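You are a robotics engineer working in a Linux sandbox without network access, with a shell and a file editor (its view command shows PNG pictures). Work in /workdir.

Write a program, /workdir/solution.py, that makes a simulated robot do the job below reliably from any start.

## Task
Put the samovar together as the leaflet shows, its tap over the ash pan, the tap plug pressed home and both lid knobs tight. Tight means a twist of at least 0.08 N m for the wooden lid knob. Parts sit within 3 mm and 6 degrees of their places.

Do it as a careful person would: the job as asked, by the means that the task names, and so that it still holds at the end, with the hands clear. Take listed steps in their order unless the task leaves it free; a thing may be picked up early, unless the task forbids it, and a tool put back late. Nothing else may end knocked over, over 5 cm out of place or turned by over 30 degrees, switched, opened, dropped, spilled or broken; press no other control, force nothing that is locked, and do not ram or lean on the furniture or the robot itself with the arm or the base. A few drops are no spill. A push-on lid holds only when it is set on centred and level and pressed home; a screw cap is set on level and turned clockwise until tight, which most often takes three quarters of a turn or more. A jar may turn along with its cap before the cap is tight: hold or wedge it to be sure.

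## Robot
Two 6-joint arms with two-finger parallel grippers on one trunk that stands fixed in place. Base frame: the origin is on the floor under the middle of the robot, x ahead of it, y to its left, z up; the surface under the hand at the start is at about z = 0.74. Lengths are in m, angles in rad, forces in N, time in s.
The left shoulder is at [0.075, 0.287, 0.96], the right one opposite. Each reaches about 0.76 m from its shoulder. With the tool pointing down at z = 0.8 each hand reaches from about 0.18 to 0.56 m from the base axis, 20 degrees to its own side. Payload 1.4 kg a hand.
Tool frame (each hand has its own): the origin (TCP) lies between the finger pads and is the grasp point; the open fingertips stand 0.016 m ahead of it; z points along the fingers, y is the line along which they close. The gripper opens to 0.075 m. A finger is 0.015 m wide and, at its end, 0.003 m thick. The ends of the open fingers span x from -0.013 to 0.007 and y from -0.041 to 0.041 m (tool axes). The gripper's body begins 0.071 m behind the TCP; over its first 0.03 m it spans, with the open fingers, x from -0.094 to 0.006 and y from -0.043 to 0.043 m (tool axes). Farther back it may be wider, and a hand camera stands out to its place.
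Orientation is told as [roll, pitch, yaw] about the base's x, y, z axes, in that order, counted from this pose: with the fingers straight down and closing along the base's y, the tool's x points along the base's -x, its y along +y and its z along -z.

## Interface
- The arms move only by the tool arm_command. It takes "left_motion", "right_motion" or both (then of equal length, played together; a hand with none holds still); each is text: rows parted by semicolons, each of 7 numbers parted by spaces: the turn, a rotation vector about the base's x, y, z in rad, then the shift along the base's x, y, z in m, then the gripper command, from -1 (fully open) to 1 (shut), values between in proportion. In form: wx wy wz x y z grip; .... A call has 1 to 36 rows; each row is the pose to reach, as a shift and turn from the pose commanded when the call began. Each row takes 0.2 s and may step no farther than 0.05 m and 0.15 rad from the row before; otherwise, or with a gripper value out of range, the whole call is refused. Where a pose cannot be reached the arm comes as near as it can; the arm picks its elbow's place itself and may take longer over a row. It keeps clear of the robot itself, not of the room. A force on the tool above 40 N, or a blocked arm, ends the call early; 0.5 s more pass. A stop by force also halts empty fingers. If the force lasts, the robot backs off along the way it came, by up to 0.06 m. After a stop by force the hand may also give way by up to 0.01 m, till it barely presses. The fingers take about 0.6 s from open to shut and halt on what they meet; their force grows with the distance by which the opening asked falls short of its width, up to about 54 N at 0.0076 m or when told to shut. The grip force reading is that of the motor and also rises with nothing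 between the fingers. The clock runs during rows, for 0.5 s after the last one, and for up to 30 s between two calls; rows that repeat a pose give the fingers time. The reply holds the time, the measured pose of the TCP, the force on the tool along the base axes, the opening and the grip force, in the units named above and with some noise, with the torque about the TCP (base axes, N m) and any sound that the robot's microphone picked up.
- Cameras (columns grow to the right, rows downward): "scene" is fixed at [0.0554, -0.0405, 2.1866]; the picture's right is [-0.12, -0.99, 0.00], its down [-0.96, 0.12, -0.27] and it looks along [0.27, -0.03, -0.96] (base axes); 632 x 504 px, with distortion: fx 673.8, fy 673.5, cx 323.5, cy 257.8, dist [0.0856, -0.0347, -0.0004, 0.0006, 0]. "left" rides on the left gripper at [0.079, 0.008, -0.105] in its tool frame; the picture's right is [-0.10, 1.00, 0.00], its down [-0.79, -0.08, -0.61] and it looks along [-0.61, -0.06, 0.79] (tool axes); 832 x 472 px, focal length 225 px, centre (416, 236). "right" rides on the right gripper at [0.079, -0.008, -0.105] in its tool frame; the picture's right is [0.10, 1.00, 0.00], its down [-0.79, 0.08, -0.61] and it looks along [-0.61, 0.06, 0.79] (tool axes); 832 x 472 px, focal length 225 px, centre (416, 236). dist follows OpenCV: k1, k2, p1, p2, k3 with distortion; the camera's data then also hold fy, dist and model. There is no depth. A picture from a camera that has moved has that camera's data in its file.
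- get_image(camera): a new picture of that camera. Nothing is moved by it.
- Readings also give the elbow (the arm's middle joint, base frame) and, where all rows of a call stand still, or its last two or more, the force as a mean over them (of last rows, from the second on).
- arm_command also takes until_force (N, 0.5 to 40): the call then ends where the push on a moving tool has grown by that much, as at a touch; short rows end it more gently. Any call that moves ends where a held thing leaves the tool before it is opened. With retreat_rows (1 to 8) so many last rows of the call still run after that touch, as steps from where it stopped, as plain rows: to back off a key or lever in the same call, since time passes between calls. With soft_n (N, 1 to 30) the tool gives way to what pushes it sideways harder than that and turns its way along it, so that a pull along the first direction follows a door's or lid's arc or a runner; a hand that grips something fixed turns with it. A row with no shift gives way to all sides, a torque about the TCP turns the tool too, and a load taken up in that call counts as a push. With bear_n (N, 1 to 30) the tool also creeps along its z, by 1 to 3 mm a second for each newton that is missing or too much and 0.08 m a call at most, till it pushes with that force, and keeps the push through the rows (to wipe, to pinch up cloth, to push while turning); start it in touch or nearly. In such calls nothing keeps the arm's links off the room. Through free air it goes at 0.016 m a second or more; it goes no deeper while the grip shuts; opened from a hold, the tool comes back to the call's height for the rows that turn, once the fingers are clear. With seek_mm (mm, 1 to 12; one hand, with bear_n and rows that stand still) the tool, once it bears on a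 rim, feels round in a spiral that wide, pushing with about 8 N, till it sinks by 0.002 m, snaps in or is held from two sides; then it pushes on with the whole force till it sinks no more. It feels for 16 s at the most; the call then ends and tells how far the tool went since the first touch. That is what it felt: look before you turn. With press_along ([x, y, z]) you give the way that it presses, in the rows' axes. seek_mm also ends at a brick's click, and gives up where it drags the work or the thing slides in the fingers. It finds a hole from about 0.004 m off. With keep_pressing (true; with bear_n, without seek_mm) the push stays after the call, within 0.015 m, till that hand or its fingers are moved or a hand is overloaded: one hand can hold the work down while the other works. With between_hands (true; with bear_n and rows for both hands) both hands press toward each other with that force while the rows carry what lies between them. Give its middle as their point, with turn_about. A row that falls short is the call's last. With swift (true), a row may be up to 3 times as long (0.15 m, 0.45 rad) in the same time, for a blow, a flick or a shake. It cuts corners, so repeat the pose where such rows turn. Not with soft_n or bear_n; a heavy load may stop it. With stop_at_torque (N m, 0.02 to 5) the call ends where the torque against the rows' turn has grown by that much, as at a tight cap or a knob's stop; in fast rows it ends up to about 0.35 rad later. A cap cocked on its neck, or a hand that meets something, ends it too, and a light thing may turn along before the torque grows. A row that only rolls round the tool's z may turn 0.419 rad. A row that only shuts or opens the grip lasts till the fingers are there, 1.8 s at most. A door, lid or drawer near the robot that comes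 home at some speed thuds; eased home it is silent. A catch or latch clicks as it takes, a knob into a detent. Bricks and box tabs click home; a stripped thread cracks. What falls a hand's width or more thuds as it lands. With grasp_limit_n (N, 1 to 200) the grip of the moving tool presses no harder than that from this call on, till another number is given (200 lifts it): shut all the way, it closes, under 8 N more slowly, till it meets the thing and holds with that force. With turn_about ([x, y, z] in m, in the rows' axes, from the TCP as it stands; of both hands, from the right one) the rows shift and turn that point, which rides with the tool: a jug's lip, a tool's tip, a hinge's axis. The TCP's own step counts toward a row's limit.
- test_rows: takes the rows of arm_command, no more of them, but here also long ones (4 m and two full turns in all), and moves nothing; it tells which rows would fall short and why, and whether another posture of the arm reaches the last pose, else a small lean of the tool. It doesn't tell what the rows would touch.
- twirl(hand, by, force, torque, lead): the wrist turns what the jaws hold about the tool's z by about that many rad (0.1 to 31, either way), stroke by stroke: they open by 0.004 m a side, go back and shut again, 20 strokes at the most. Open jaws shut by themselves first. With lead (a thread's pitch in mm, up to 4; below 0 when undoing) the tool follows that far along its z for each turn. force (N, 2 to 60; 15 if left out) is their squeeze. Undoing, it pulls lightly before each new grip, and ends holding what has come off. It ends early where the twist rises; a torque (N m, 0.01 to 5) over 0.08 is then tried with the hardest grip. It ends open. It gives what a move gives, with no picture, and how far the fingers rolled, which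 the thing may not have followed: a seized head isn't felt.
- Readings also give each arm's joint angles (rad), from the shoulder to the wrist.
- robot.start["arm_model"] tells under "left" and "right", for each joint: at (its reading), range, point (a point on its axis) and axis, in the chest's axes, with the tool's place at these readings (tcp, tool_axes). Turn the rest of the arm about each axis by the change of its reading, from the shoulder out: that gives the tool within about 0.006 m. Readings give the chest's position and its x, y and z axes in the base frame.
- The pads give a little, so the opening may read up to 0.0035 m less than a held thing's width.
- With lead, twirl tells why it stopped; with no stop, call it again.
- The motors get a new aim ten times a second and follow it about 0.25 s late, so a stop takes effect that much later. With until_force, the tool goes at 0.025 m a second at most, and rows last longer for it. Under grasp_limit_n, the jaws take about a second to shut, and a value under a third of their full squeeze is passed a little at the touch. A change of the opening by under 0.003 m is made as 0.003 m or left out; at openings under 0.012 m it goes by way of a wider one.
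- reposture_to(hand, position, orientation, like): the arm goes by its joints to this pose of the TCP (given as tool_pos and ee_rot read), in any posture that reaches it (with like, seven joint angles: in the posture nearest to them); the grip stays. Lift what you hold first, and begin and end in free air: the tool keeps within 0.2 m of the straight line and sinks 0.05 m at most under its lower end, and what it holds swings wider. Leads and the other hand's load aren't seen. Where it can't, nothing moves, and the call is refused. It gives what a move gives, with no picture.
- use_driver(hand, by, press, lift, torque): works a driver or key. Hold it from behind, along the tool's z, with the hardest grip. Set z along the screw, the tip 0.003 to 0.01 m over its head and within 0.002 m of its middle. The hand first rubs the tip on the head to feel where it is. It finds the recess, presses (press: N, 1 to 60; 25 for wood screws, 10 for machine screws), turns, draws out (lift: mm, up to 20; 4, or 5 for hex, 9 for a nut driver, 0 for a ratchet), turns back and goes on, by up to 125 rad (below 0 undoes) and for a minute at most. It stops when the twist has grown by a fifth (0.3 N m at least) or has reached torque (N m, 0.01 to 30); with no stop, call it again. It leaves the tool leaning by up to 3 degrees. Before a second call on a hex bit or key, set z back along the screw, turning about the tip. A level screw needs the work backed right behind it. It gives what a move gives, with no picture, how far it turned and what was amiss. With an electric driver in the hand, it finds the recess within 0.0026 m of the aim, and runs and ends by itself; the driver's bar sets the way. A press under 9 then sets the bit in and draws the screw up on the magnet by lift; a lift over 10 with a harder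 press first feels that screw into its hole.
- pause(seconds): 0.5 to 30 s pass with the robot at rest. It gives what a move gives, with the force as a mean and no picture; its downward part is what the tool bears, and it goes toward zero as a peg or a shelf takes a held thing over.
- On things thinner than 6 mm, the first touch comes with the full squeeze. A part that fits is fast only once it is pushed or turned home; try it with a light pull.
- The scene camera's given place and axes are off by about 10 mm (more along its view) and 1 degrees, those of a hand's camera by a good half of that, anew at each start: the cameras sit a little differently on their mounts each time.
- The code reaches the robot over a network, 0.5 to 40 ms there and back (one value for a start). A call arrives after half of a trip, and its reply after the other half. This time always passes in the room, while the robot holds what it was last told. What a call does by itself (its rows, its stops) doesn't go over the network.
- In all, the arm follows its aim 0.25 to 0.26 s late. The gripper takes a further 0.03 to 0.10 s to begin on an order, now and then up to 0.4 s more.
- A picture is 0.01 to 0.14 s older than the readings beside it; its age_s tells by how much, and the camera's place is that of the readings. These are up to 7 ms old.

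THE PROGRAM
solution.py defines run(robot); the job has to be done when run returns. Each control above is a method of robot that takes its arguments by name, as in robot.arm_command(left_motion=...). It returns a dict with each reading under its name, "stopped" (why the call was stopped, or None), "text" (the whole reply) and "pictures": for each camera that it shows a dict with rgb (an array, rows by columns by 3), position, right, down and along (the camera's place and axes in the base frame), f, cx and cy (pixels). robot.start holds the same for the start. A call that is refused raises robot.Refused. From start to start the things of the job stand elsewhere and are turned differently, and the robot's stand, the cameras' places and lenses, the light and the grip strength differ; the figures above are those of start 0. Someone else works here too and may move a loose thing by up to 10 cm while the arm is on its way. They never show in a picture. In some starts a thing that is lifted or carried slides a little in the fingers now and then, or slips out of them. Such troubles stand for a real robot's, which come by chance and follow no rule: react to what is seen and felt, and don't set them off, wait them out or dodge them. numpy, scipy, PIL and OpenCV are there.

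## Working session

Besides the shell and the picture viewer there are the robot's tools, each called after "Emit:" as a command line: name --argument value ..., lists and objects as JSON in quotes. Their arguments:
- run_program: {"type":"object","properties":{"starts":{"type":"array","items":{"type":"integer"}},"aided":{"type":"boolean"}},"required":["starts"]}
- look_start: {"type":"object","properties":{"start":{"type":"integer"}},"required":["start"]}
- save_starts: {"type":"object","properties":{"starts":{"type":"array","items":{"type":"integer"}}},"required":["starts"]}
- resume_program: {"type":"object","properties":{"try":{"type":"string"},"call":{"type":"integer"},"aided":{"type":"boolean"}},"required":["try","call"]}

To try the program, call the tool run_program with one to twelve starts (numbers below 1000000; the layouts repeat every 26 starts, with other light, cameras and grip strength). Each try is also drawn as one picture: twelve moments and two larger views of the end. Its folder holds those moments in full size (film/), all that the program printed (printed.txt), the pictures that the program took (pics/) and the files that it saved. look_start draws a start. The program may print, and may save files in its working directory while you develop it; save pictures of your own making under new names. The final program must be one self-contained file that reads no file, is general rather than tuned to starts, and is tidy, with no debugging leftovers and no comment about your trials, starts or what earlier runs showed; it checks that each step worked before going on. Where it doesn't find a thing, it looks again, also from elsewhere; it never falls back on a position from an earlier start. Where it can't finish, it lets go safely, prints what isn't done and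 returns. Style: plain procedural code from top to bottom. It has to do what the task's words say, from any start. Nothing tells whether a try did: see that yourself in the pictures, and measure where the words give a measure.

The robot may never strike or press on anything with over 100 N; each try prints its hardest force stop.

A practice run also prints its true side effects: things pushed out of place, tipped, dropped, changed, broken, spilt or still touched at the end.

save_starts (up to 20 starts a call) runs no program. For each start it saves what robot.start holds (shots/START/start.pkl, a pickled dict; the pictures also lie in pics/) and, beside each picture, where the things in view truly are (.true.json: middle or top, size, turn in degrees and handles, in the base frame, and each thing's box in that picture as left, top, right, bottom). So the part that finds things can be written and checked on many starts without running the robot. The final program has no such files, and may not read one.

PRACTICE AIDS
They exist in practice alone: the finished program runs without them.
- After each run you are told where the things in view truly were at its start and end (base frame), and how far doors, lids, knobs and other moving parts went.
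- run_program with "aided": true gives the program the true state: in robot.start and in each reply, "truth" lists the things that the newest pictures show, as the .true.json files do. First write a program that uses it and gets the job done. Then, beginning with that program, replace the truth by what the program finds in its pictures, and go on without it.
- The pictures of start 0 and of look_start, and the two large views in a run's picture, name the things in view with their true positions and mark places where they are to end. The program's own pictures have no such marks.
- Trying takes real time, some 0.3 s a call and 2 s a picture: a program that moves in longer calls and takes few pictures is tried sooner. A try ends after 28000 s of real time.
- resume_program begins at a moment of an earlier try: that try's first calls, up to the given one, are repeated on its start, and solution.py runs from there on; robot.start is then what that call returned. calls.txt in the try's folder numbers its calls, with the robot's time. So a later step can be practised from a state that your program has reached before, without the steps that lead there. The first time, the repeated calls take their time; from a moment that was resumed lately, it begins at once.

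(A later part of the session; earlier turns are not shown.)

```bash
cd /workdir/dev; cat env.sh; wc -l src/*.py; cat src/a_base.py src/b_shapes.py
```

```text
export OMP_NUM_THREADS=1 OPENBLAS_NUM_THREADS=1
  149 src/a_base.py
  140 src/b_shapes.py
  121 src/c_filter.py
  250 src/d_vision.py
  104 src/e_find.py
  231 src/f_motion.py
  115 src/g_survey.py
  186 src/h_plan.py
  281 src/i_handle.py
   46 src/z_run.py
 1623 total
"""Puts the samovar together, guided by the two hand cameras.

Outline models of the parts are fitted to the pictures. A Kalman filter turns these
fits into the places of the parts and the errors of the arms' readings. Moves are
planned in joint space and lead each joint by its friction.
"""
from itertools import product
from types import SimpleNamespace

import cv2
import numpy as np
from numpy.linalg import inv, norm
from scipy.spatial import ConvexHull
from scipy.spatial.transform import Rotation

TABLE = 0.74
SIDE = {"left": 1, "right": -1}
OTHER = {"left": "right", "right": "left"}
S = SimpleNamespace()  # all that is known of the robot and the parts; filled by begin()


class Trouble(Exception):
    """A step did not work out."""


# ---------------------------------------------------------------- poses

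def unit(v):
    return v / np.maximum(norm(v, axis=-1, keepdims=True), 1e-12)


def wrap(angle, period=2 * np.pi):
    return (angle + period / 2) % period - period / 2


def rot(v):
    v = np.array(v, float)
    return Rotation.from_rotvec(v.reshape(-1, 3)).as_matrix().reshape(*v.shape, 3)


def rvec(R):
    return Rotation.from_matrix(R[..., :3, :3]).as_rotvec()


def pose(R, p=(0, 0, 0)):
    T = np.zeros(np.broadcast_shapes(np.shape(R)[:-2], np.shape(p)[:-1]) + (4, 4))
    T[..., :3, :3], T[..., :3, 3], T[..., 3, 3] = R, p, 1
    return T


def shift(x=0.0, y=0.0, z=0.0):
    return pose(np.eye(3), np.stack(np.broadcast_arrays(x, y, z), -1))


def spin(angle, axis=(0, 0, 1)):
    return pose(rot(np.multiply.outer(angle, axis)))


def twist(x):
    return pose(rot(x[3:]), x[:3])


def yaw_of(T):
    return np.arctan2(T[..., 1, 0] - T[..., 0, 1], T[..., 0, 0] + T[..., 1, 1])


def tilt_of(T):
    return np.arccos(np.clip(T[..., 2, 2], -1, 1))


def upright(T):
    return shift(*T[:3, 3]) @ spin(yaw_of(T))


def apply(T, points):
    return points @ np.swapaxes(T[..., :3, :3], -1, -2) + T[..., None, :3, 3]


def adjoint(T):
    """Takes a small shift and turn from the axes of T to those that T is given in."""
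    R = T[:3, :3]
    return np.block([[R, np.cross(T[:3, 3], R.T).T], [np.zeros((3, 3)), R]])


# ---------------------------------------------------------------- the arms' build

PIVOTS = np.array([[.06, 0, .96], [.08, 0, .96], [.08, 0, 1.224], [.325, 0, 1.284], [.399, 0, 1.284], [.399, 0, 1.284]])
AXES = np.array([[0, 0, 1.], [0, 1, 0], [0, 1, 0], [0, 1, 0], [0, 0, -1], [1, 0, 0]])
FLANGE = pose([[0, 0, 1], [0, 1, 0], [-1, 0, 0]], [.5653, 0, 1.24])
LOWEST = np.array([-2.58, -1.536, -1.25, -1.536, -1.536, -2.059])
HIGHEST = np.array([2.58, 2.059, 1.483, 1.536, 1.536, 2.059])
DOWN = np.diag([-1., 1, -1, 1])
PADS = shift(0.001, 0, 0.010)


def links(hand, q):
    """How each of the six links is displaced from the posture in which all angles are zero."""
    R = rot(q[..., None] * AXES)
    turns = pose(R, PIVOTS - (R @ PIVOTS[:, :, None])[..., 0])
    chain = [shift(y=0.3 * SIDE[hand])]
    for j in range(6):
        chain.append(chain[-1] @ turns[..., j, :, :])
    return chain[1:]


def forward(hand, q):
    return links(hand, q)[5] @ FLANGE


def jacobian(hand, q, point):
    """Shift of a point that rides with the tool, and turn of the tool, for a turn of each joint."""
    chain = np.array(links(hand, q))
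    axes = (chain[:, :3, :3] @ AXES[:, :, None])[..., 0]
    return np.c_[np.cross(axes, point - apply(chain, PIVOTS[:, None])[:, 0]), axes].T


def inverse(hand, T):
    """Joint angles for tool poses; the elbow comes out past its range where a pose is too far."""
    w = T[..., :3, 3] - .1663 * T[..., :3, 2] - .044 * T[..., :3, 0] - [.06, .3 * SIDE[hand], .96]
    q1 = np.arctan2(w[..., 1], w[..., 0])
    T = spin(-q1) @ T
    pitch, q5 = np.arctan2(-T[..., 2, 2], T[..., 0, 2]), -np.arcsin(np.clip(T[..., 1, 2], -1, 1))
    out, up = np.hypot(w[..., 0], w[..., 1]) - .02 - .074 * np.cos(pitch), w[..., 2] + .074 * np.sin(pitch)
    a, b, d = .264, np.hypot(.245, .06), np.hypot(out, up)
    q2 = np.arctan2(out, up) - np.arccos(np.clip((a * a + d * d - b * b) / (2 * a * d), -1, 1))
    q3 = np.arcsin(np.clip((a * a + b * b - d * d) / (2 * a * b), -1, 1)) + np.arctan2(.06, .245)
    T = spin(q5) @ spin(-pitch, (0, 1, 0)) @ T
    return np.stack([q1, q2, q3, pitch - q2 - q3, q5, np.arctan2(T[..., 2, 1], T[..., 1, 1])], -1)


def leeway(q):
    return np.minimum(q - LOWEST, HIGHEST - q).min(-1)


def finger_section(side, opening, z):
    """The corners of a finger's cross section, z mm ahead of the TCP."""
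    levels = [-70, -52, -13.4, 1.1, 15.5]
    back, thick = np.interp(z, levels, [-94, -52, -26, -17, -5]), np.interp(z, levels, [24.3, 23.3, 6.7, 4.2, 2.2])
    return np.array([(x, side * (500 * opening + y), z) for x in (7, back / 2, back) for y in (0, thick)]) / 1000


def hand_pieces(opening):
    """Convex pieces of the gripper in the tool's axes."""
    spans = [(15.5, 1.1), (1.1, -13.4), (-13.4, -52), (-52, -70)]
    fingers = [np.vstack([finger_section(side, opening, z) for z in span]) for side in (-1, 1) for span in spans]
    body = [product((-94, 8), (-43, 43), (-64, -87)), product((-74, -14), (-30, 30), (-87, -200))]
    return fingers + [np.array(list(corners)) / 1000 for corners in body]


# ---------------------------------------------------------------- the parts' shapes (mm)

# Mean and spread of each tone in lightness, redness and yellowness.
PALETTE = {
    "table": (5.04, -.30, .05, .22, .05, .04), "mirror": (4.65, -.24, .05, .30, .09, .05),
    "steel": (5.25, -.07, .00, .35, .06, .06), "grey": (4.75, -.06, .04, .40, .10, .08),
    "iron": (4.40, .00, .05, .25, .08, .06), "black": (4.00, -.04, .01, .30, .14, .11),
    "brass": (4.65, .19, .60, .28, .13, .15), "bronze": (4.15, .28, .55, .30, .20, .16),
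    "blue": (4.80, -.52, -.32, .28, .13, .10), "navy": (4.25, -.52, -.33, .30, .15, .12),
    "brown": (4.50, .21, .19, .28, .12, .07), "wood": (4.90, .23, .33, .25, .09, .08)}
TONE = {name: i for i, name in enumerate(PALETTE)}
TINT, TINT_SPREAD = np.hsplit(np.float32(list(PALETTE.values())), 2)


def stations(length):
    count = int(np.clip(length / 0.0013, 1, 28 + length / 0.005))
    return (np.arange(count) + 0.5) / count


def lathe(outline, at=(0, 0, 0), axis=(0, 0, 1)):
    """A turned shape from words: tones and radius,height pairs, with ~ at a soft corner.

    A row of its edges holds a point, the edge's run there, both faces' normals and whether it is sharp.
    """
    corners, sharp, tones = [], [], []
    for word in outline.split():
        if word in TONE:
            tone = TONE[word]
        else:
            corners.append([float(v) / 1000 for v in word.rstrip("~").split(",")])
            sharp.append(not word.endswith("~"))
            tones.append(tone)
    at, up = np.array(at) / 1000, unit(np.array(axis, float))
    spoke = unit(np.cross([0.31, 0.95, 0.02], up))
    runs = np.diff(corners, axis=0)
    faces = unit(runs[:, ::-1] * [1, -1])
    edges, cones = [], []
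    for i, (r, z) in enumerate(corners):
        if r > 0:
            out = rot(np.outer(2 * np.pi * stations(2 * np.pi * r), up)) @ spoke
            a, b = faces[max(i - 1, 0)], faces[min(i, len(faces) - 1)]
            edges.append(np.c_[at + r * out + z * up, np.cross(up, out) * 2 * np.pi * r / len(out),
                               a[0] * out + a[1] * up, b[0] * out + b[1] * up, np.full(len(out), sharp[i])])
    out, before, after = (rot(np.outer((np.arange(60) + d) * np.pi / 30, up)) @ spoke for d in (0, -0.5, 0.5))
    for (r, z), (dr, dz), n, tone in zip(corners, runs, faces, tones[1:]):
        cones.append([*(at + z * up), *(up if dz >= 0 else -up), max(abs(dz), 2e-5), r, dr, tone])
        along = stations(np.hypot(dr, dz)) if abs(dz) > max(0.0005, 0.2 * abs(dr)) else []
        edges += [np.c_[at + (r + s * dr) * out + (z + s * dz) * up, (dr * out + dz * up) / len(along),
                        n[0] * before + n[1] * up, n[0] * after + n[1] * up, np.zeros(60)] for s in along]
    return SimpleNamespace(edges=np.vstack(edges), cones=np.array(cones), solids=[])


def rod(tone, a, b, r):
    return lathe(f"{tone} {r},0~ {r},{norm(np.subtract(b, a))}~", a, np.subtract(b, a))


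def solid(top, side, corners):
    """A convex shape, with one tone on top and one on its sides."""
    hull = ConvexHull(np.array(list(corners)) / 1000)
    seams = {tuple(sorted(np.delete(hull.simplices[i], k))): [i, j]
             for i, row in enumerate(hull.neighbors) for k, j in enumerate(row)}
    edges = []
    for ends, faces in seams.items():
        (a, b), (n, m) = hull.points[list(ends)], hull.equations[faces, :3]
        along = stations(norm(b - a)) if n @ m < 0.999 else []
        edges += [[*(a + s * (b - a)), *((b - a) / len(along)), *n, *m, n @ m < 0.5] for s in along]
    planes = np.unique(hull.equations.round(7), axis=0)
    tones = np.where(planes[:, 2] > 0.5, TONE[top], TONE[side])
    return SimpleNamespace(edges=np.array(edges), cones=np.zeros((0, 10)), solids=[np.c_[planes, tones]])


def box(top, side, xs, ys, zs):
    return solid(top, side, product(xs, ys, zs))


def shape(pieces, bulk, blob, period=0.0):
    """Joins pieces. bulk: rounded boxes (radius, top, x, y, half x, half y) for keeping clear.

    blob: tone, radius and height of the patch that it makes from afar. period: the turn after which
    it looks the same, or 0 if it is round. The front, with slot, handle and tap, is at -y.
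    """
    edges = np.vstack([p.edges for p in pieces])
    _, sparse = np.unique((edges[:, :3] / 0.02).round(), axis=0, return_index=True)
    height = edges[:, 2].max()
    return SimpleNamespace(
        edges=edges, cones=np.vstack([p.cones for p in pieces]), solids=[s for p in pieces for s in p.solids],
        points=edges[sparse, :3], middle=np.array([[0, 0, height / 2]]), height=height,
        radius=norm(edges[:, :3] - [0, 0, height / 2], axis=1).max(),
        bulk=np.array([(*b, 0, 0, 0, 0)[:6] for b in bulk]) / 1000, blob=blob, period=period)


SHAPES = {
    "lid": shape(
        [lathe("brass 62,0~ 62,7~ 69.1,8 69.1,9.9~ 26.9,10.5 26.9,22 22.9,22 bronze 22.9,8"),
         *[lathe("steel 2.3,10 2.3,16.2~ 0,16.2", (x, 0, 0)) for x in (-56, 56)]],
        [(69, 11), (27, 22), (3, 17, -56), (3, 17, 56)], ("brass", 69, 10), np.pi),
    "firebox": shape(
        [box("iron", "iron", (-60, 60), (-60, 60), (10.5, 44)), box("black", "black", (-33, 33), (-60.1, -55), (15, 38.5)),
         lathe("iron 34.2,44 34.2,56 steel 30.3,56 iron 30.3,44.1 20.6,44.1 black 0,44.1")],
        [(6, 44, 0, 0, 55, 55), (34, 51)], ("iron", 66, 38), 2 * np.pi),
    "teapot": shape(
        [lathe("navy 24,0 24,8~ blue 31.3,13~ 40.5,20~ 44.3,27~ 44.7,35~ 44.1,43~ 42.3,50~ 37.6,57~ 26.8,65.6 26.8,77 "
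               "23.6,77 navy 23.6,65 black 40,40~ 0,8"),
         rod("black", (-38, 0, 58), (-63.5, 0, 60.6), 4), rod("black", (-71.5, 0, 53.6), (-72, 0, 36), 4),
         rod("black", (-44, 0, 28), (-61.5, 0, 29), 4), rod("blue", (44, 0, 31.7), (55, 0, 38.3), 6.8),
         rod("blue", (60, 0, 42), (63, 0, 57), 5.1), rod("blue", (68, 0, 63.3), (76, 0, 68), 4)],
        [(45, 56), (35, 63), (27, 77), (6, 65, -55, 0, 16), (6, 72, 62, 0, 11)], ("blue", 45, 40), 2 * np.pi),
    "boiler": shape(
        [lathe("bronze 40,0 40,22.4 brass 68,51.3 68,134.7 64.5,134.7 bronze 64.5,54~ 38,28~ 22,28~"),
         lathe("grey 22,28~ 22,172 steel 17.4,172 black 17.4,60~ 0,60"),
         lathe("bronze 0,44.8 10.8,44.8 10.8,67.4 brass 5.9,67.4 bronze 5.9,50~ 0,50", (0, -93.8, 0)),
         rod("brass", (0, -68, 58.5), (0, -82.8, 58.5), 5), rod("brass", (0, -104.8, 58.5), (0, -117, 52.3), 4),
         rod("brass", (0, -116, 52), (0, -117.3, 42), 4),
         *[rod("brown", (x, -15, 112.3), (x, 15, 112.3), 6.2) for x in (-94.8, 94.8)],
         *[rod("brass", (s * 64, y, 108.2), (s * 91.8, y, 112.3), 2.7) for s in (-1, 1) for y in (-24.8, 24.8)]],
        [(69, 135), (22, 172), (9, 119, 0, 0, 92, 19), (11, 68, 0, -97, 0, 16)], ("brass", 70, 90), 2 * np.pi),
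    "pan": shape(
        [box("steel", "grey", (-30, 30), (-36, 60), (1, 2)), box("steel", "grey", (-30.7, 30.7), (58.4, 60.8), (1, 19.6)),
         *[box("steel", "grey", (s * 28.3, s * 30.7), (-37, 60.8), (1, 19.6)) for s in (-1, 1)],
         box("steel", "grey", (-30.7, 30.7), (-36.5, -34.1), (1, 19.6)),
         box("steel", "grey", (-35.6, 35.6), (-40.1, -37.2), (0, 24)),
         box("brown", "brown", (-8.5, 8.5), (-60.2, -40.1), (7.5, 19.2))],
        [(5, 20, 0, 11, 26, 45), (3, 24, 0, -38.5, 33), (5, 19, 0, -50, 4, 6)], ("steel", 44, 12), 2 * np.pi),
    "grate": shape([lathe("black 28,0 28,5 iron 5.8,5 black 5.8,21 iron 0,21")], [(28, 5), (6, 21)], ("iron", 28, 5)),
    "cap": shape([lathe("navy 17,0 17,6~ blue 26.6,6.5 26.6,9.7~ 6.7,16 black 6.7,27.8 iron 5.5,29~ 0,29")],
                 [(27, 13), (7, 29)], ("blue", 27, 12)),
    "block": shape([lathe("wood 22,0 22,16 6.2,16 black 6.2,4~")], [(22, 16)], ("wood", 22, 14)),
    "crown": shape([lathe("mirror 25.4,0 25.4,22~ 30,24.4 30,38 steel 26.8,38 grey 26.8,28~ steel 18.7,28 mirror 18.7,25~")],
                   [(30, 38)], ("steel", 30, 34)),
    "strainer": shape([lathe("mirror 21.5,0 21.5,30~ 27.6,32.4 27.6,33 steel 19.5,33 grey 19.5,2~ 0,2")],
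                      [(28, 33)], ("steel", 28, 33)),
    "plug": shape(
        [lathe("brass 0,0 5.3,0 5.3,23.7 0,23.7"),
         solid("brass", "brass", [(s * x, y, z) for s in (-1, 1) for y in (-2.75, 2.75)
                                  for x, z in ((5.9, 26), (13, 36.3), (13, 39.3), (1.8, 50))])],
        [(6, 24), (3, 50, 0, 0, 10)], ("brass", 11, 32), np.pi),
    "knob 1": shape([lathe("brown 0,0 8.5,0 11.9,13.3~ 11.9,19 9.2,22~ 0,22")], [(12, 22)], ("brown", 13, 15))}
SHAPES["knob 2"] = SHAPES["knob 1"]
```

```bash
cd /workdir/dev; cat src/c_filter.py src/d_vision.py
```

```text
# ---------------------------------------------------------------- the estimate of arms and parts

# How far each arm may be from its readings: its base, joint zeros, play and sag, its camera's
# mount, and a drift that changes with the posture.
ARM_DOUBT = {"base": [.008, .008, .006, .012, .012, .015], "zero": [.01, .02, .015, .055, .035, .035],
             "play": [.0013] * 6, "sag": [0, .001, .001, .008, .008, 0],
             "drift": [.001, .001, .001, .0035, .0035, .0035], "mount": [.0004] * 3 + [.003] * 3}
KEYS = [*product(SIDE, ARM_DOUBT), *SHAPES]
SLOT = {key: slice(6 * i, 6 * i + 6) for i, key in enumerate(KEYS)}
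PLAY = np.array([.003, .001, .0004, .0017, .0035, .004])
LINK_MASSES = [(1, 1.3, [.08, 0, 1.09]), (2, .9, [.2, 0, 1.28]), (3, .45, [.39, 0, 1.33]), (5, 1.1, [.47, 0, 1.284])]


def own_weight(hand, q):
    """The torques with which the joints hold up the arm."""
    chain = links(hand, q)
    return sum(9.81 * mass * jacobian(hand, q, apply(chain[k], np.array([at]))[0])[2] * (np.arange(6) <= k)
               for k, mass, at in LINK_MASSES)


def joint_error(arm):
    zero, play, sag = (S.x[SLOT[arm.hand, kind]] for kind in ("zero", "play", "sag"))
    return zero + (play - PLAY) * arm.strain + sag * arm.torque


def tool_at(arm, q):
    """Where the tool truly is when the joints read q."""
    return twist(S.x[SLOT[arm.hand, "base"]]) @ forward(arm.hand, q + joint_error(arm)) @ twist(S.x[SLOT[arm.hand, "drift"]])


def joints_for(hand, T):
    """What the joints read when the tool truly is at T."""
    bare = inv(twist(S.x[SLOT[hand, "base"]])) @ T @ inv(twist(S.x[SLOT[hand, "drift"]]))
    return inverse(hand, bare) - joint_error(S.arm[hand])


def tool_frame(arm):
    """The tool's pose, and how it shifts and turns with the filter's state."""
    T, J = tool_at(arm, arm.q), np.zeros((6, len(S.x)))
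    screws = jacobian(arm.hand, arm.q + joint_error(arm), np.zeros(3))
    for kind, block in zip(ARM_DOUBT, [np.eye(6), screws, screws * arm.strain, screws * arm.torque, adjoint(T)]):
        J[:, SLOT[arm.hand, kind]] = block
    return T, J


def camera_frame(arm):
    T, J = tool_frame(arm)
    T = T @ S.mount[arm.hand] @ twist(S.x[SLOT[arm.hand, "mount"]])
    J[:, SLOT[arm.hand, "mount"]] = adjoint(T)
    return T, J


def frame(name):
    """The same for the table, a hand or a part. Each part rides on one of these, its parent."""
    if name == "table":
        return np.eye(4), np.zeros((6, len(S.x)))
    if name in SIDE:
        return tool_frame(S.arm[name])
    T, J = frame(S.parent[name])
    T = T @ S.offset[name]
    J[:, SLOT[name]] = adjoint(T)
    return T, J


def where(name):
    if name in SIDE:
        return tool_at(S.arm[name], S.arm[name].q)
    return np.eye(4) if name == "table" else where(S.parent[name]) @ S.offset[name]


def rides_on(name, carrier):
    return name == carrier or name in S.parent and rides_on(S.parent[name], carrier)


def doubt(key, spread):
    S.P[SLOT[key], SLOT[key]] += np.diag(np.square(spread))


def declare(name, parent, offset, spread):
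    """Starts afresh with a part."""
    S.parent[name], S.offset[name] = parent, offset
    S.P[SLOT[name]] = S.P[:, SLOT[name]] = 0
    doubt(name, spread)


def hand_over(name, parent):
    """From now on the part rides on another parent."""
    (T, J), (parent_T, parent_J) = frame(name), frame(parent)
    F = np.eye(len(S.x))
    F[SLOT[name]] = adjoint(inv(T)) @ (J - parent_J)
    S.P = F @ S.P @ F.T
    S.parent[name], S.offset[name] = parent, inv(parent_T) @ T


def let_drift(hand, change):
    keep, slot = np.exp(-change), SLOT[hand, "drift"]
    S.x[slot] *= keep
    S.P[slot] *= keep
    S.P[:, slot] *= keep
    doubt((hand, "drift"), np.multiply(ARM_DOUBT["drift"], np.sqrt(1 - keep ** 2)))


def expect(view, name):
    """A part's pose in a camera's axes, the covariance of that in its own axes, and its link to the state."""
    (T, J), (C, camera_J) = frame(name), camera_frame(view.arm)
    link = adjoint(inv(T)) @ (J - camera_J)
    return inv(C) @ T, link @ S.P @ link.T + 1e-10 * np.eye(6), link


def absorb(link, spread, fitted):
    """Updates the filter with a fit, which moved a part from where it was expected."""
    gain = S.P @ link.T @ inv(spread)
    S.x += gain @ fitted.move
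    S.P -= gain @ (spread - fitted.spread) @ gain.T
    S.P = (S.P + S.P.T) / 2
    for name in S.parent:
        S.offset[name] = S.offset[name] @ twist(S.x[SLOT[name]])
    for name in SHAPES:
        S.x[SLOT[name]] = 0


# ---------------------------------------------------------------- fitting outlines to pictures

FOCAL, CENTRE = 224.9, np.array([415.5, 235.5])
OPPONENT = np.float32([[.333, .333, .333], [1.5, -1.5, 0], [.4, .4, -.8]]).T
FINGER_OUTLINES = {
    -1: [(-44, -23.5, -62.5), (7, -24, -62.3), (7.2, -23.8, -54.6), (7.3, -6.5, -13.5), (6.9, -1.9, 13.6), (5.4, 0, 15),
         (-4.8, 0, 15.1), (-17.6, 0, 1.1), (-49.3, 0, -45.9)],
    1: [(-39.5, 0, -36.5), (-17.6, 0, 1.1), (-4.7, 0, 15.3), (5.7, 0, 14.7), (6.7, 2.1, 13.9), (7.1, 6.8, -13.4),
        (7.1, 21.3, -47.9), (6.1, 23.1, -51.8), (4.6, 24.3, -69.3), (-32, 24.5, -69.1)]}


def project(p):
    return p[..., :2] / np.maximum(p[..., 2:], 1e-3) * FOCAL + CENTRE


def rays(uv):
    return np.concatenate([(uv - CENTRE) / FOCAL, np.ones_like(uv[..., :1])], -1)


def sample(image, uv):
    if uv.size == 0:
        return np.zeros(uv.shape[:-1] + image.shape[2:], image.dtype)
    values = cv2.remap(image, np.float32(uv).reshape(len(uv), -1, 2), None, cv2.INTER_LINEAR, borderMode=cv2.BORDER_REPLICATE)
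    return values.reshape(uv.shape[:-1] + image.shape[2:])


def in_sight(view, uv):
    return sample(view.clear, uv) == 255


def cast(bodies, points):
    """For rays from the camera through the points: the share of the way at which a body is met, and its tone."""
    shares, tones = [np.full(len(points), 1e9)], [np.zeros(len(points))]
    for form, T in bodies:
        eye, ways = inv(T)[:3, 3], points @ T[:3, :3]
        for planes in form.solids:
            slope = ways @ planes[:, :3].T + 1e-12
            t = -(planes[:, :3] @ eye + planes[:, 3]) / slope
            enter, leave = np.where(slope < 0, t, 0), np.where(slope > 0, t, np.inf).min(1)
            shares.append(np.where(enter.max(1) < leave, enter.max(1), np.inf))
            tones.append(planes[enter.argmax(1), 4])
        if len(form.cones):
            e, up = eye - form.cones[:, :3], form.cones[:, 3:6]
            height, r, flare, tone = form.cones[:, 6:].T
            k, ez, dz = flare / height, (e * up).sum(1), ways @ up.T
            a = (ways * ways).sum(1)[:, None] - (1 + k * k) * dz * dz
            b = ways @ e.T - (ez + k * (r + k * ez)) * dz
            square = b * b - a * ((e * e).sum(1) - ez * ez - (r + k * ez) ** 2)
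            t = (np.multiply.outer([-1, 1], np.sqrt(np.abs(square))) - b) / a
            z = ez + t * dz
            t = np.where((square > 0) & (t > 0) & (z >= 0) & (z <= height), t, np.inf).min(0)
            shares.append(t.min(1))
            tones.append(tone[t.argmin(1)])
    return np.min(shares, 0), np.array(tones, int)[np.argmin(shares, 0), np.arange(len(points))]


def neighbours(view, name, T):
    """The known parts that may show before or behind a part at T, all in the camera's axes."""
    from_world = inv(camera_frame(view.arm)[0])
    middle = apply(T, SHAPES[name].middle)[0]
    bodies = []
    for other in S.parent:
        form, U = SHAPES[other], from_world @ where(other)
        at = apply(U, form.middle)[0]
        if other != name and norm(unit(at) - unit(middle)) < form.radius / norm(at) + SHAPES[name].radius / norm(middle):
            bodies.append((form, U))
    return bodies


def edge_pixels(edges, T):
    """Pixel, normal and length in the picture of each piece of edge."""
    uv = project(apply(T, edges[:, :3]))
    run = project(apply(T, edges[:, :3] + edges[:, 3:6])) - uv
    return uv, unit(run[:, ::-1] * [1, -1]), norm(run, axis=1)


def outline(view, form, T, others):
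    """The edges of a shape at T that should show, the colour step across each, and its weight."""
    edges, bodies = form.edges, [(form, T), *others]
    sight = edges[:, :3] - inv(T)[:3, 3]
    a, b = (np.einsum("ij,ij->i", sight, edges[:, k:k + 3]) < 0 for k in (6, 9))
    edges = edges[np.where(edges[:, 12] > 0, a | b, a != b)]
    points = apply(T, edges[:, :3] + 0.0004 * unit(edges[:, 6:9] + edges[:, 9:12]))
    shown = in_sight(view, project(points))
    edges = edges[shown][cast(bodies, points[shown])[0] > 1]
    uv, normal, length = edge_pixels(edges, T)
    step = np.subtract(*np.split(TINT[cast(bodies, rays(np.r_[uv + .8 * normal, uv - .8 * normal]))[1]], 2))
    return edges, step, np.minimum(length, 2.5) * np.where(step.any(1), 1, 0.4)


def pixel_motion(points, T):
    """How points of a body move in the picture for a small shift and turn in its own axes."""
    p = apply(T, points)
    slope = FOCAL / p[:, 2, None, None] * (T[:2, :3] - (p[:, :2] / p[:, 2:])[:, :, None] * T[2, :3])
    return np.concatenate([slope, np.cross(points[:, None], slope)], 2)


def edge_strength(difference, level, step):
    """Size of colour differences, and how far each is an edge with the step that is expected."""
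    slope = difference / (level + 30) @ OPPONENT
    size = np.sqrt(np.einsum("...i,...i", slope, slope)) + 1e-6
    agrees = 1 / (1 + np.exp(-8 * (slope @ np.float32(step[:, :, None]))[..., 0] / size))
    return size, agrees * np.maximum(size - 0.02, 0) / (size + 0.08)


def edge_offsets(view, uv, normal, step, reach):
    """How far along its normal each edge is seen, and how surely."""
    s = np.arange(-np.ceil(2.5 * reach + 2.5), np.ceil(2.5 * reach + 3.5))
    at = uv[:, None] + s[:, None] * normal[:, None]
    colours = sample(view.fine, at)
    size, strength = edge_strength(colours[:, 2:] - colours[:, :-2], sample(view.soft, at[:, 1:-1]), step)
    a, b, c = size[:, :-2], size[:, 1:-1], size[:, 2:]
    offset = s[2:-2] + np.clip(0.5 * (c - a) / np.maximum(2 * b - a - c, 1e-9), -.5, .5)
    weight = ((b > a) & (b >= c)) * strength[:, 1:-1] ** 2 * np.exp(-.5 * (offset / reach) ** 2)
    total = weight.sum(1)
    return (weight * offset).sum(1) / (total + 1e-12), total / (total + .15)


def best_move(view, edges, step, weight, T, moves, penalty):
    """Of many moves of an outline, the one that lays it best on the picture's edges."""
    some = np.searchsorted(np.cumsum(weight), (np.arange(90) + .5) / 90 * weight.sum())
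    uv, normal, _ = edge_pixels(edges[some], T)
    at = uv[:, None] + np.swapaxes(pixel_motion(edges[some, :3], T) @ moves.T, 1, 2)
    ahead, behind = (sample(view.fine, at + d * normal[:, None]) for d in (1.6, -1.6))
    return moves[np.argmax(edge_strength((ahead - behind) / 2, (ahead + behind) / 2, step[some])[1].mean(0) - penalty)]


def fit(view, edges_at, T, spread):
    """Moves an outline, expected at T with this covariance, onto the picture. None if too little of it shows."""
    edges, step, weight = edges_at(T)
    if weight.sum() < 20:
        return None
    centre = np.average(edges[:, :3], 0, weight)
    motion = pixel_motion(centre[None], T)[0]
    variances, axes = np.linalg.eigh(motion @ spread @ motion.T)
    move = np.zeros(6)
    if variances[1] > 1:
        counts = np.minimum(np.ceil(2 * np.sqrt(variances)), 18).astype(int)
        grid = np.array(list(product(*[np.linspace(-3.3, 3.3, 2 * n + 1) for n in counts])))
        grid = grid[norm(grid, axis=1) < 3.5]
        moves = grid / np.sqrt(variances) @ axes.T @ motion @ spread
        move = best_move(view, edges, step, weight, T, moves, 0.004 * (grid ** 2).sum(1))
    lever = adjoint(shift(*centre))
    floor = lever @ np.diag([0.0002 + 0.001 * norm(T[:3, 3])] * 3 + [0.004] * 3) ** 2 @ lever.T
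    uv = project(apply(T, edges[:, :3]))
    depth_error = (centre - inv(T)[:3, 3]) * 0.25 / norm(uv.std(0))
    floor[:3, :3] += np.outer(depth_error, depth_error)
    for reaches in (2.2, 1.8, 1.4), (1.2, 1.0, 0.9, 0.9):
        edges, step, weight = edges_at(T @ twist(move))
        for reach in reaches:
            uv, normal, _ = edge_pixels(edges, T @ twist(move))
            offset, sure = edge_offsets(view, uv, normal, step, reach)
            J = np.einsum("ij,ijk->ik", normal, pixel_motion(edges[:, :3], T @ twist(move)))
            weighted = J.T * sure * weight / 2.5
            soften = inv(np.eye(6) + weighted @ J @ floor)
            after = inv(soften @ weighted @ J + inv(spread))
            move = after @ soften @ weighted @ (offset + J @ move)
    return SimpleNamespace(move=move, spread=after, T=T @ twist(move), size=weight.sum(),
                           score=sure @ weight / (weight.sum() + 5), surprise=np.sqrt(move @ inv(spread) @ move))


def fit_part(view, name, T, spread):
    others = neighbours(view, name, T)
    return fit(view, lambda U: outline(view, SHAPES[name], U, others), T, spread)


def likeness(view, uv, tones):
    """How well the colours at these pixels go with these tones, from 0 to 1."""
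    miss = (np.log(sample(view.fine, uv) * view.gain + 30) @ OPPONENT - TINT[tones]) / TINT_SPREAD[tones]
    return 1 / (1 + (np.einsum("...i,...i", miss, miss) / 7) ** 3)


def colour_match(view, name, T):
    """How well the colours go with a part at T, and the share of it that shows."""
    form = SHAPES[name]
    corners = project(apply(T, form.points))
    uv = corners.min(0) + np.ptp(corners, axis=0) * np.mgrid[-.1:1.1:24j, -.1:1.1:24j].reshape(2, -1).T
    depth, tones = cast([(form, T)], rays(uv))
    shown = (depth < cast(neighbours(view, name, T), rays(uv))[0]) & in_sight(view, uv)
    return likeness(view, uv, tones) @ shown / max(shown.sum(), 1), shown.sum() / max((depth < 9).sum(), 1)


def clear_of_hands(hand, opening, others=()):
    """The pixels of a hand's camera that neither its own gripper nor other convex pieces cover."""
    clear = np.full((472, 832), 255, np.uint8)
    for piece in [*(apply(inv(S.mount[hand]), p) for p in hand_pieces(opening)), *others]:
        if piece[:, 2].max() > 0.01:
            corners = project(np.c_[piece[:, :2], np.maximum(piece[:, 2], 0.01)])
            cv2.fillConvexPoly(clear, cv2.convexHull(np.int32(corners.round())), 0)
    return cv2.erode(clear, np.ones((7, 7)), borderValue=0)


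def make_view(hand, rgb):
    """A picture together with the arm's readings and with the gains that make the table its usual green."""
    fine = cv2.GaussianBlur(np.float32(rgb), (0, 0), 0.7)
    view = SimpleNamespace(arm=S.arm[hand], fine=fine, soft=cv2.GaussianBlur(fine, (0, 0), 3))
    if hand not in S.mount:
        S.mount[hand] = find_mount(view)
    from_world = inv(camera_frame(view.arm)[0])
    other = [apply(from_world @ where(OTHER[hand]), p) for p in hand_pieces(S.arm[OTHER[hand]].opening)]
    view.clear = clear_of_hands(hand, view.arm.opening, other)
    uv = project(apply(from_world, np.mgrid[.28:.62:30j, -.45:.5:80j, TABLE:TABLE:1j].reshape(3, -1).T))
    colours = sample(fine, uv[in_sight(view, uv)])
    if hand in S.gain:
        colours = colours[np.abs(np.log(colours * S.gain[hand] + 30) @ OPPONENT - TINT[0])[:, 1:].max(1) < 0.12]
    if len(colours) > 50:
        S.gain[hand] = np.float32([115, 145, 120]) / np.median(colours, 0)
    view.gain = S.gain.get(hand, 1)
    return view


def find_mount(view):
    """The camera's pose on its hand, from the outline of the fingers."""
    side = SIDE[view.arm.hand]
    lines = [(np.array(line) / 1000 + [0, s * view.arm.opening / 2, 0])[::side] * [1, side, 1]
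             for s, line in FINGER_OUTLINES.items()]
    edges = np.array([[*(a + s * (b - a)), *unit(b - a) / 1000]
                      for line in lines for a, b in zip(line, line[1:]) for s in stations(norm(b - a))])
    step, weight = np.tile([1, 0, 0], (len(edges), 1)), np.full(len(edges), 2)
    T = inv(shift(.079, .0075 * side, -.1045) @ spin(np.pi / 2 + .0975 * side) @ spin(-.659, (1, 0, 0)))
    moves = np.pad(np.mgrid[-8:9, -6:7, -8:9].reshape(3, -1).T, ((0, 0), (0, 3)))
    for pitch in 0.002, 0.0007:
        T = T @ twist(best_move(view, edges, step, weight, T, moves * pitch, 0))
    for _ in range(3):
        T = fit(view, lambda _: (edges, step, weight), T, np.diag([.002] * 3 + [.008] * 3) ** 2).T
    return inv(T)


def track(view, names):
    """Fits known parts in a picture, the surest first, and updates the filter. Tells of each in sight if it is there."""
    eye = camera_frame(view.arm)[0][:3, 3]
    seen = {}
    for name in sorted(names, key=lambda n: norm(where(n)[:3, 3] - eye) / min(SHAPES[n].radius, 0.05)):
        T, spread, link = expect(view, name)
        least_share, least_score = (0.03, 0.38) if name in [S.focus, *S.done] else (0.25, 0.46)
        if norm(T[:3, 3]) > 0.7 or colour_match(view, name, T)[1] < least_share:
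            continue
        fitted = fit_part(view, name, T, spread)
        if fitted:
            colour, share = colour_match(view, name, fitted.T)
            seen[name] = fitted.score > least_score and colour > 0.45 and fitted.surprise < 4.5
            note("track", name, seen[name], fitted.score, colour, share, fitted.size, fitted.surprise, fitted.move * 1000)  # DEV
            if seen[name]:
                absorb(link, spread, fitted)
                S.missed[name] = 0
            elif share > 0.4 and fitted.size > 60 and fitted.score * colour < 0.2:
                S.missed[name] += 1
    return seen
```

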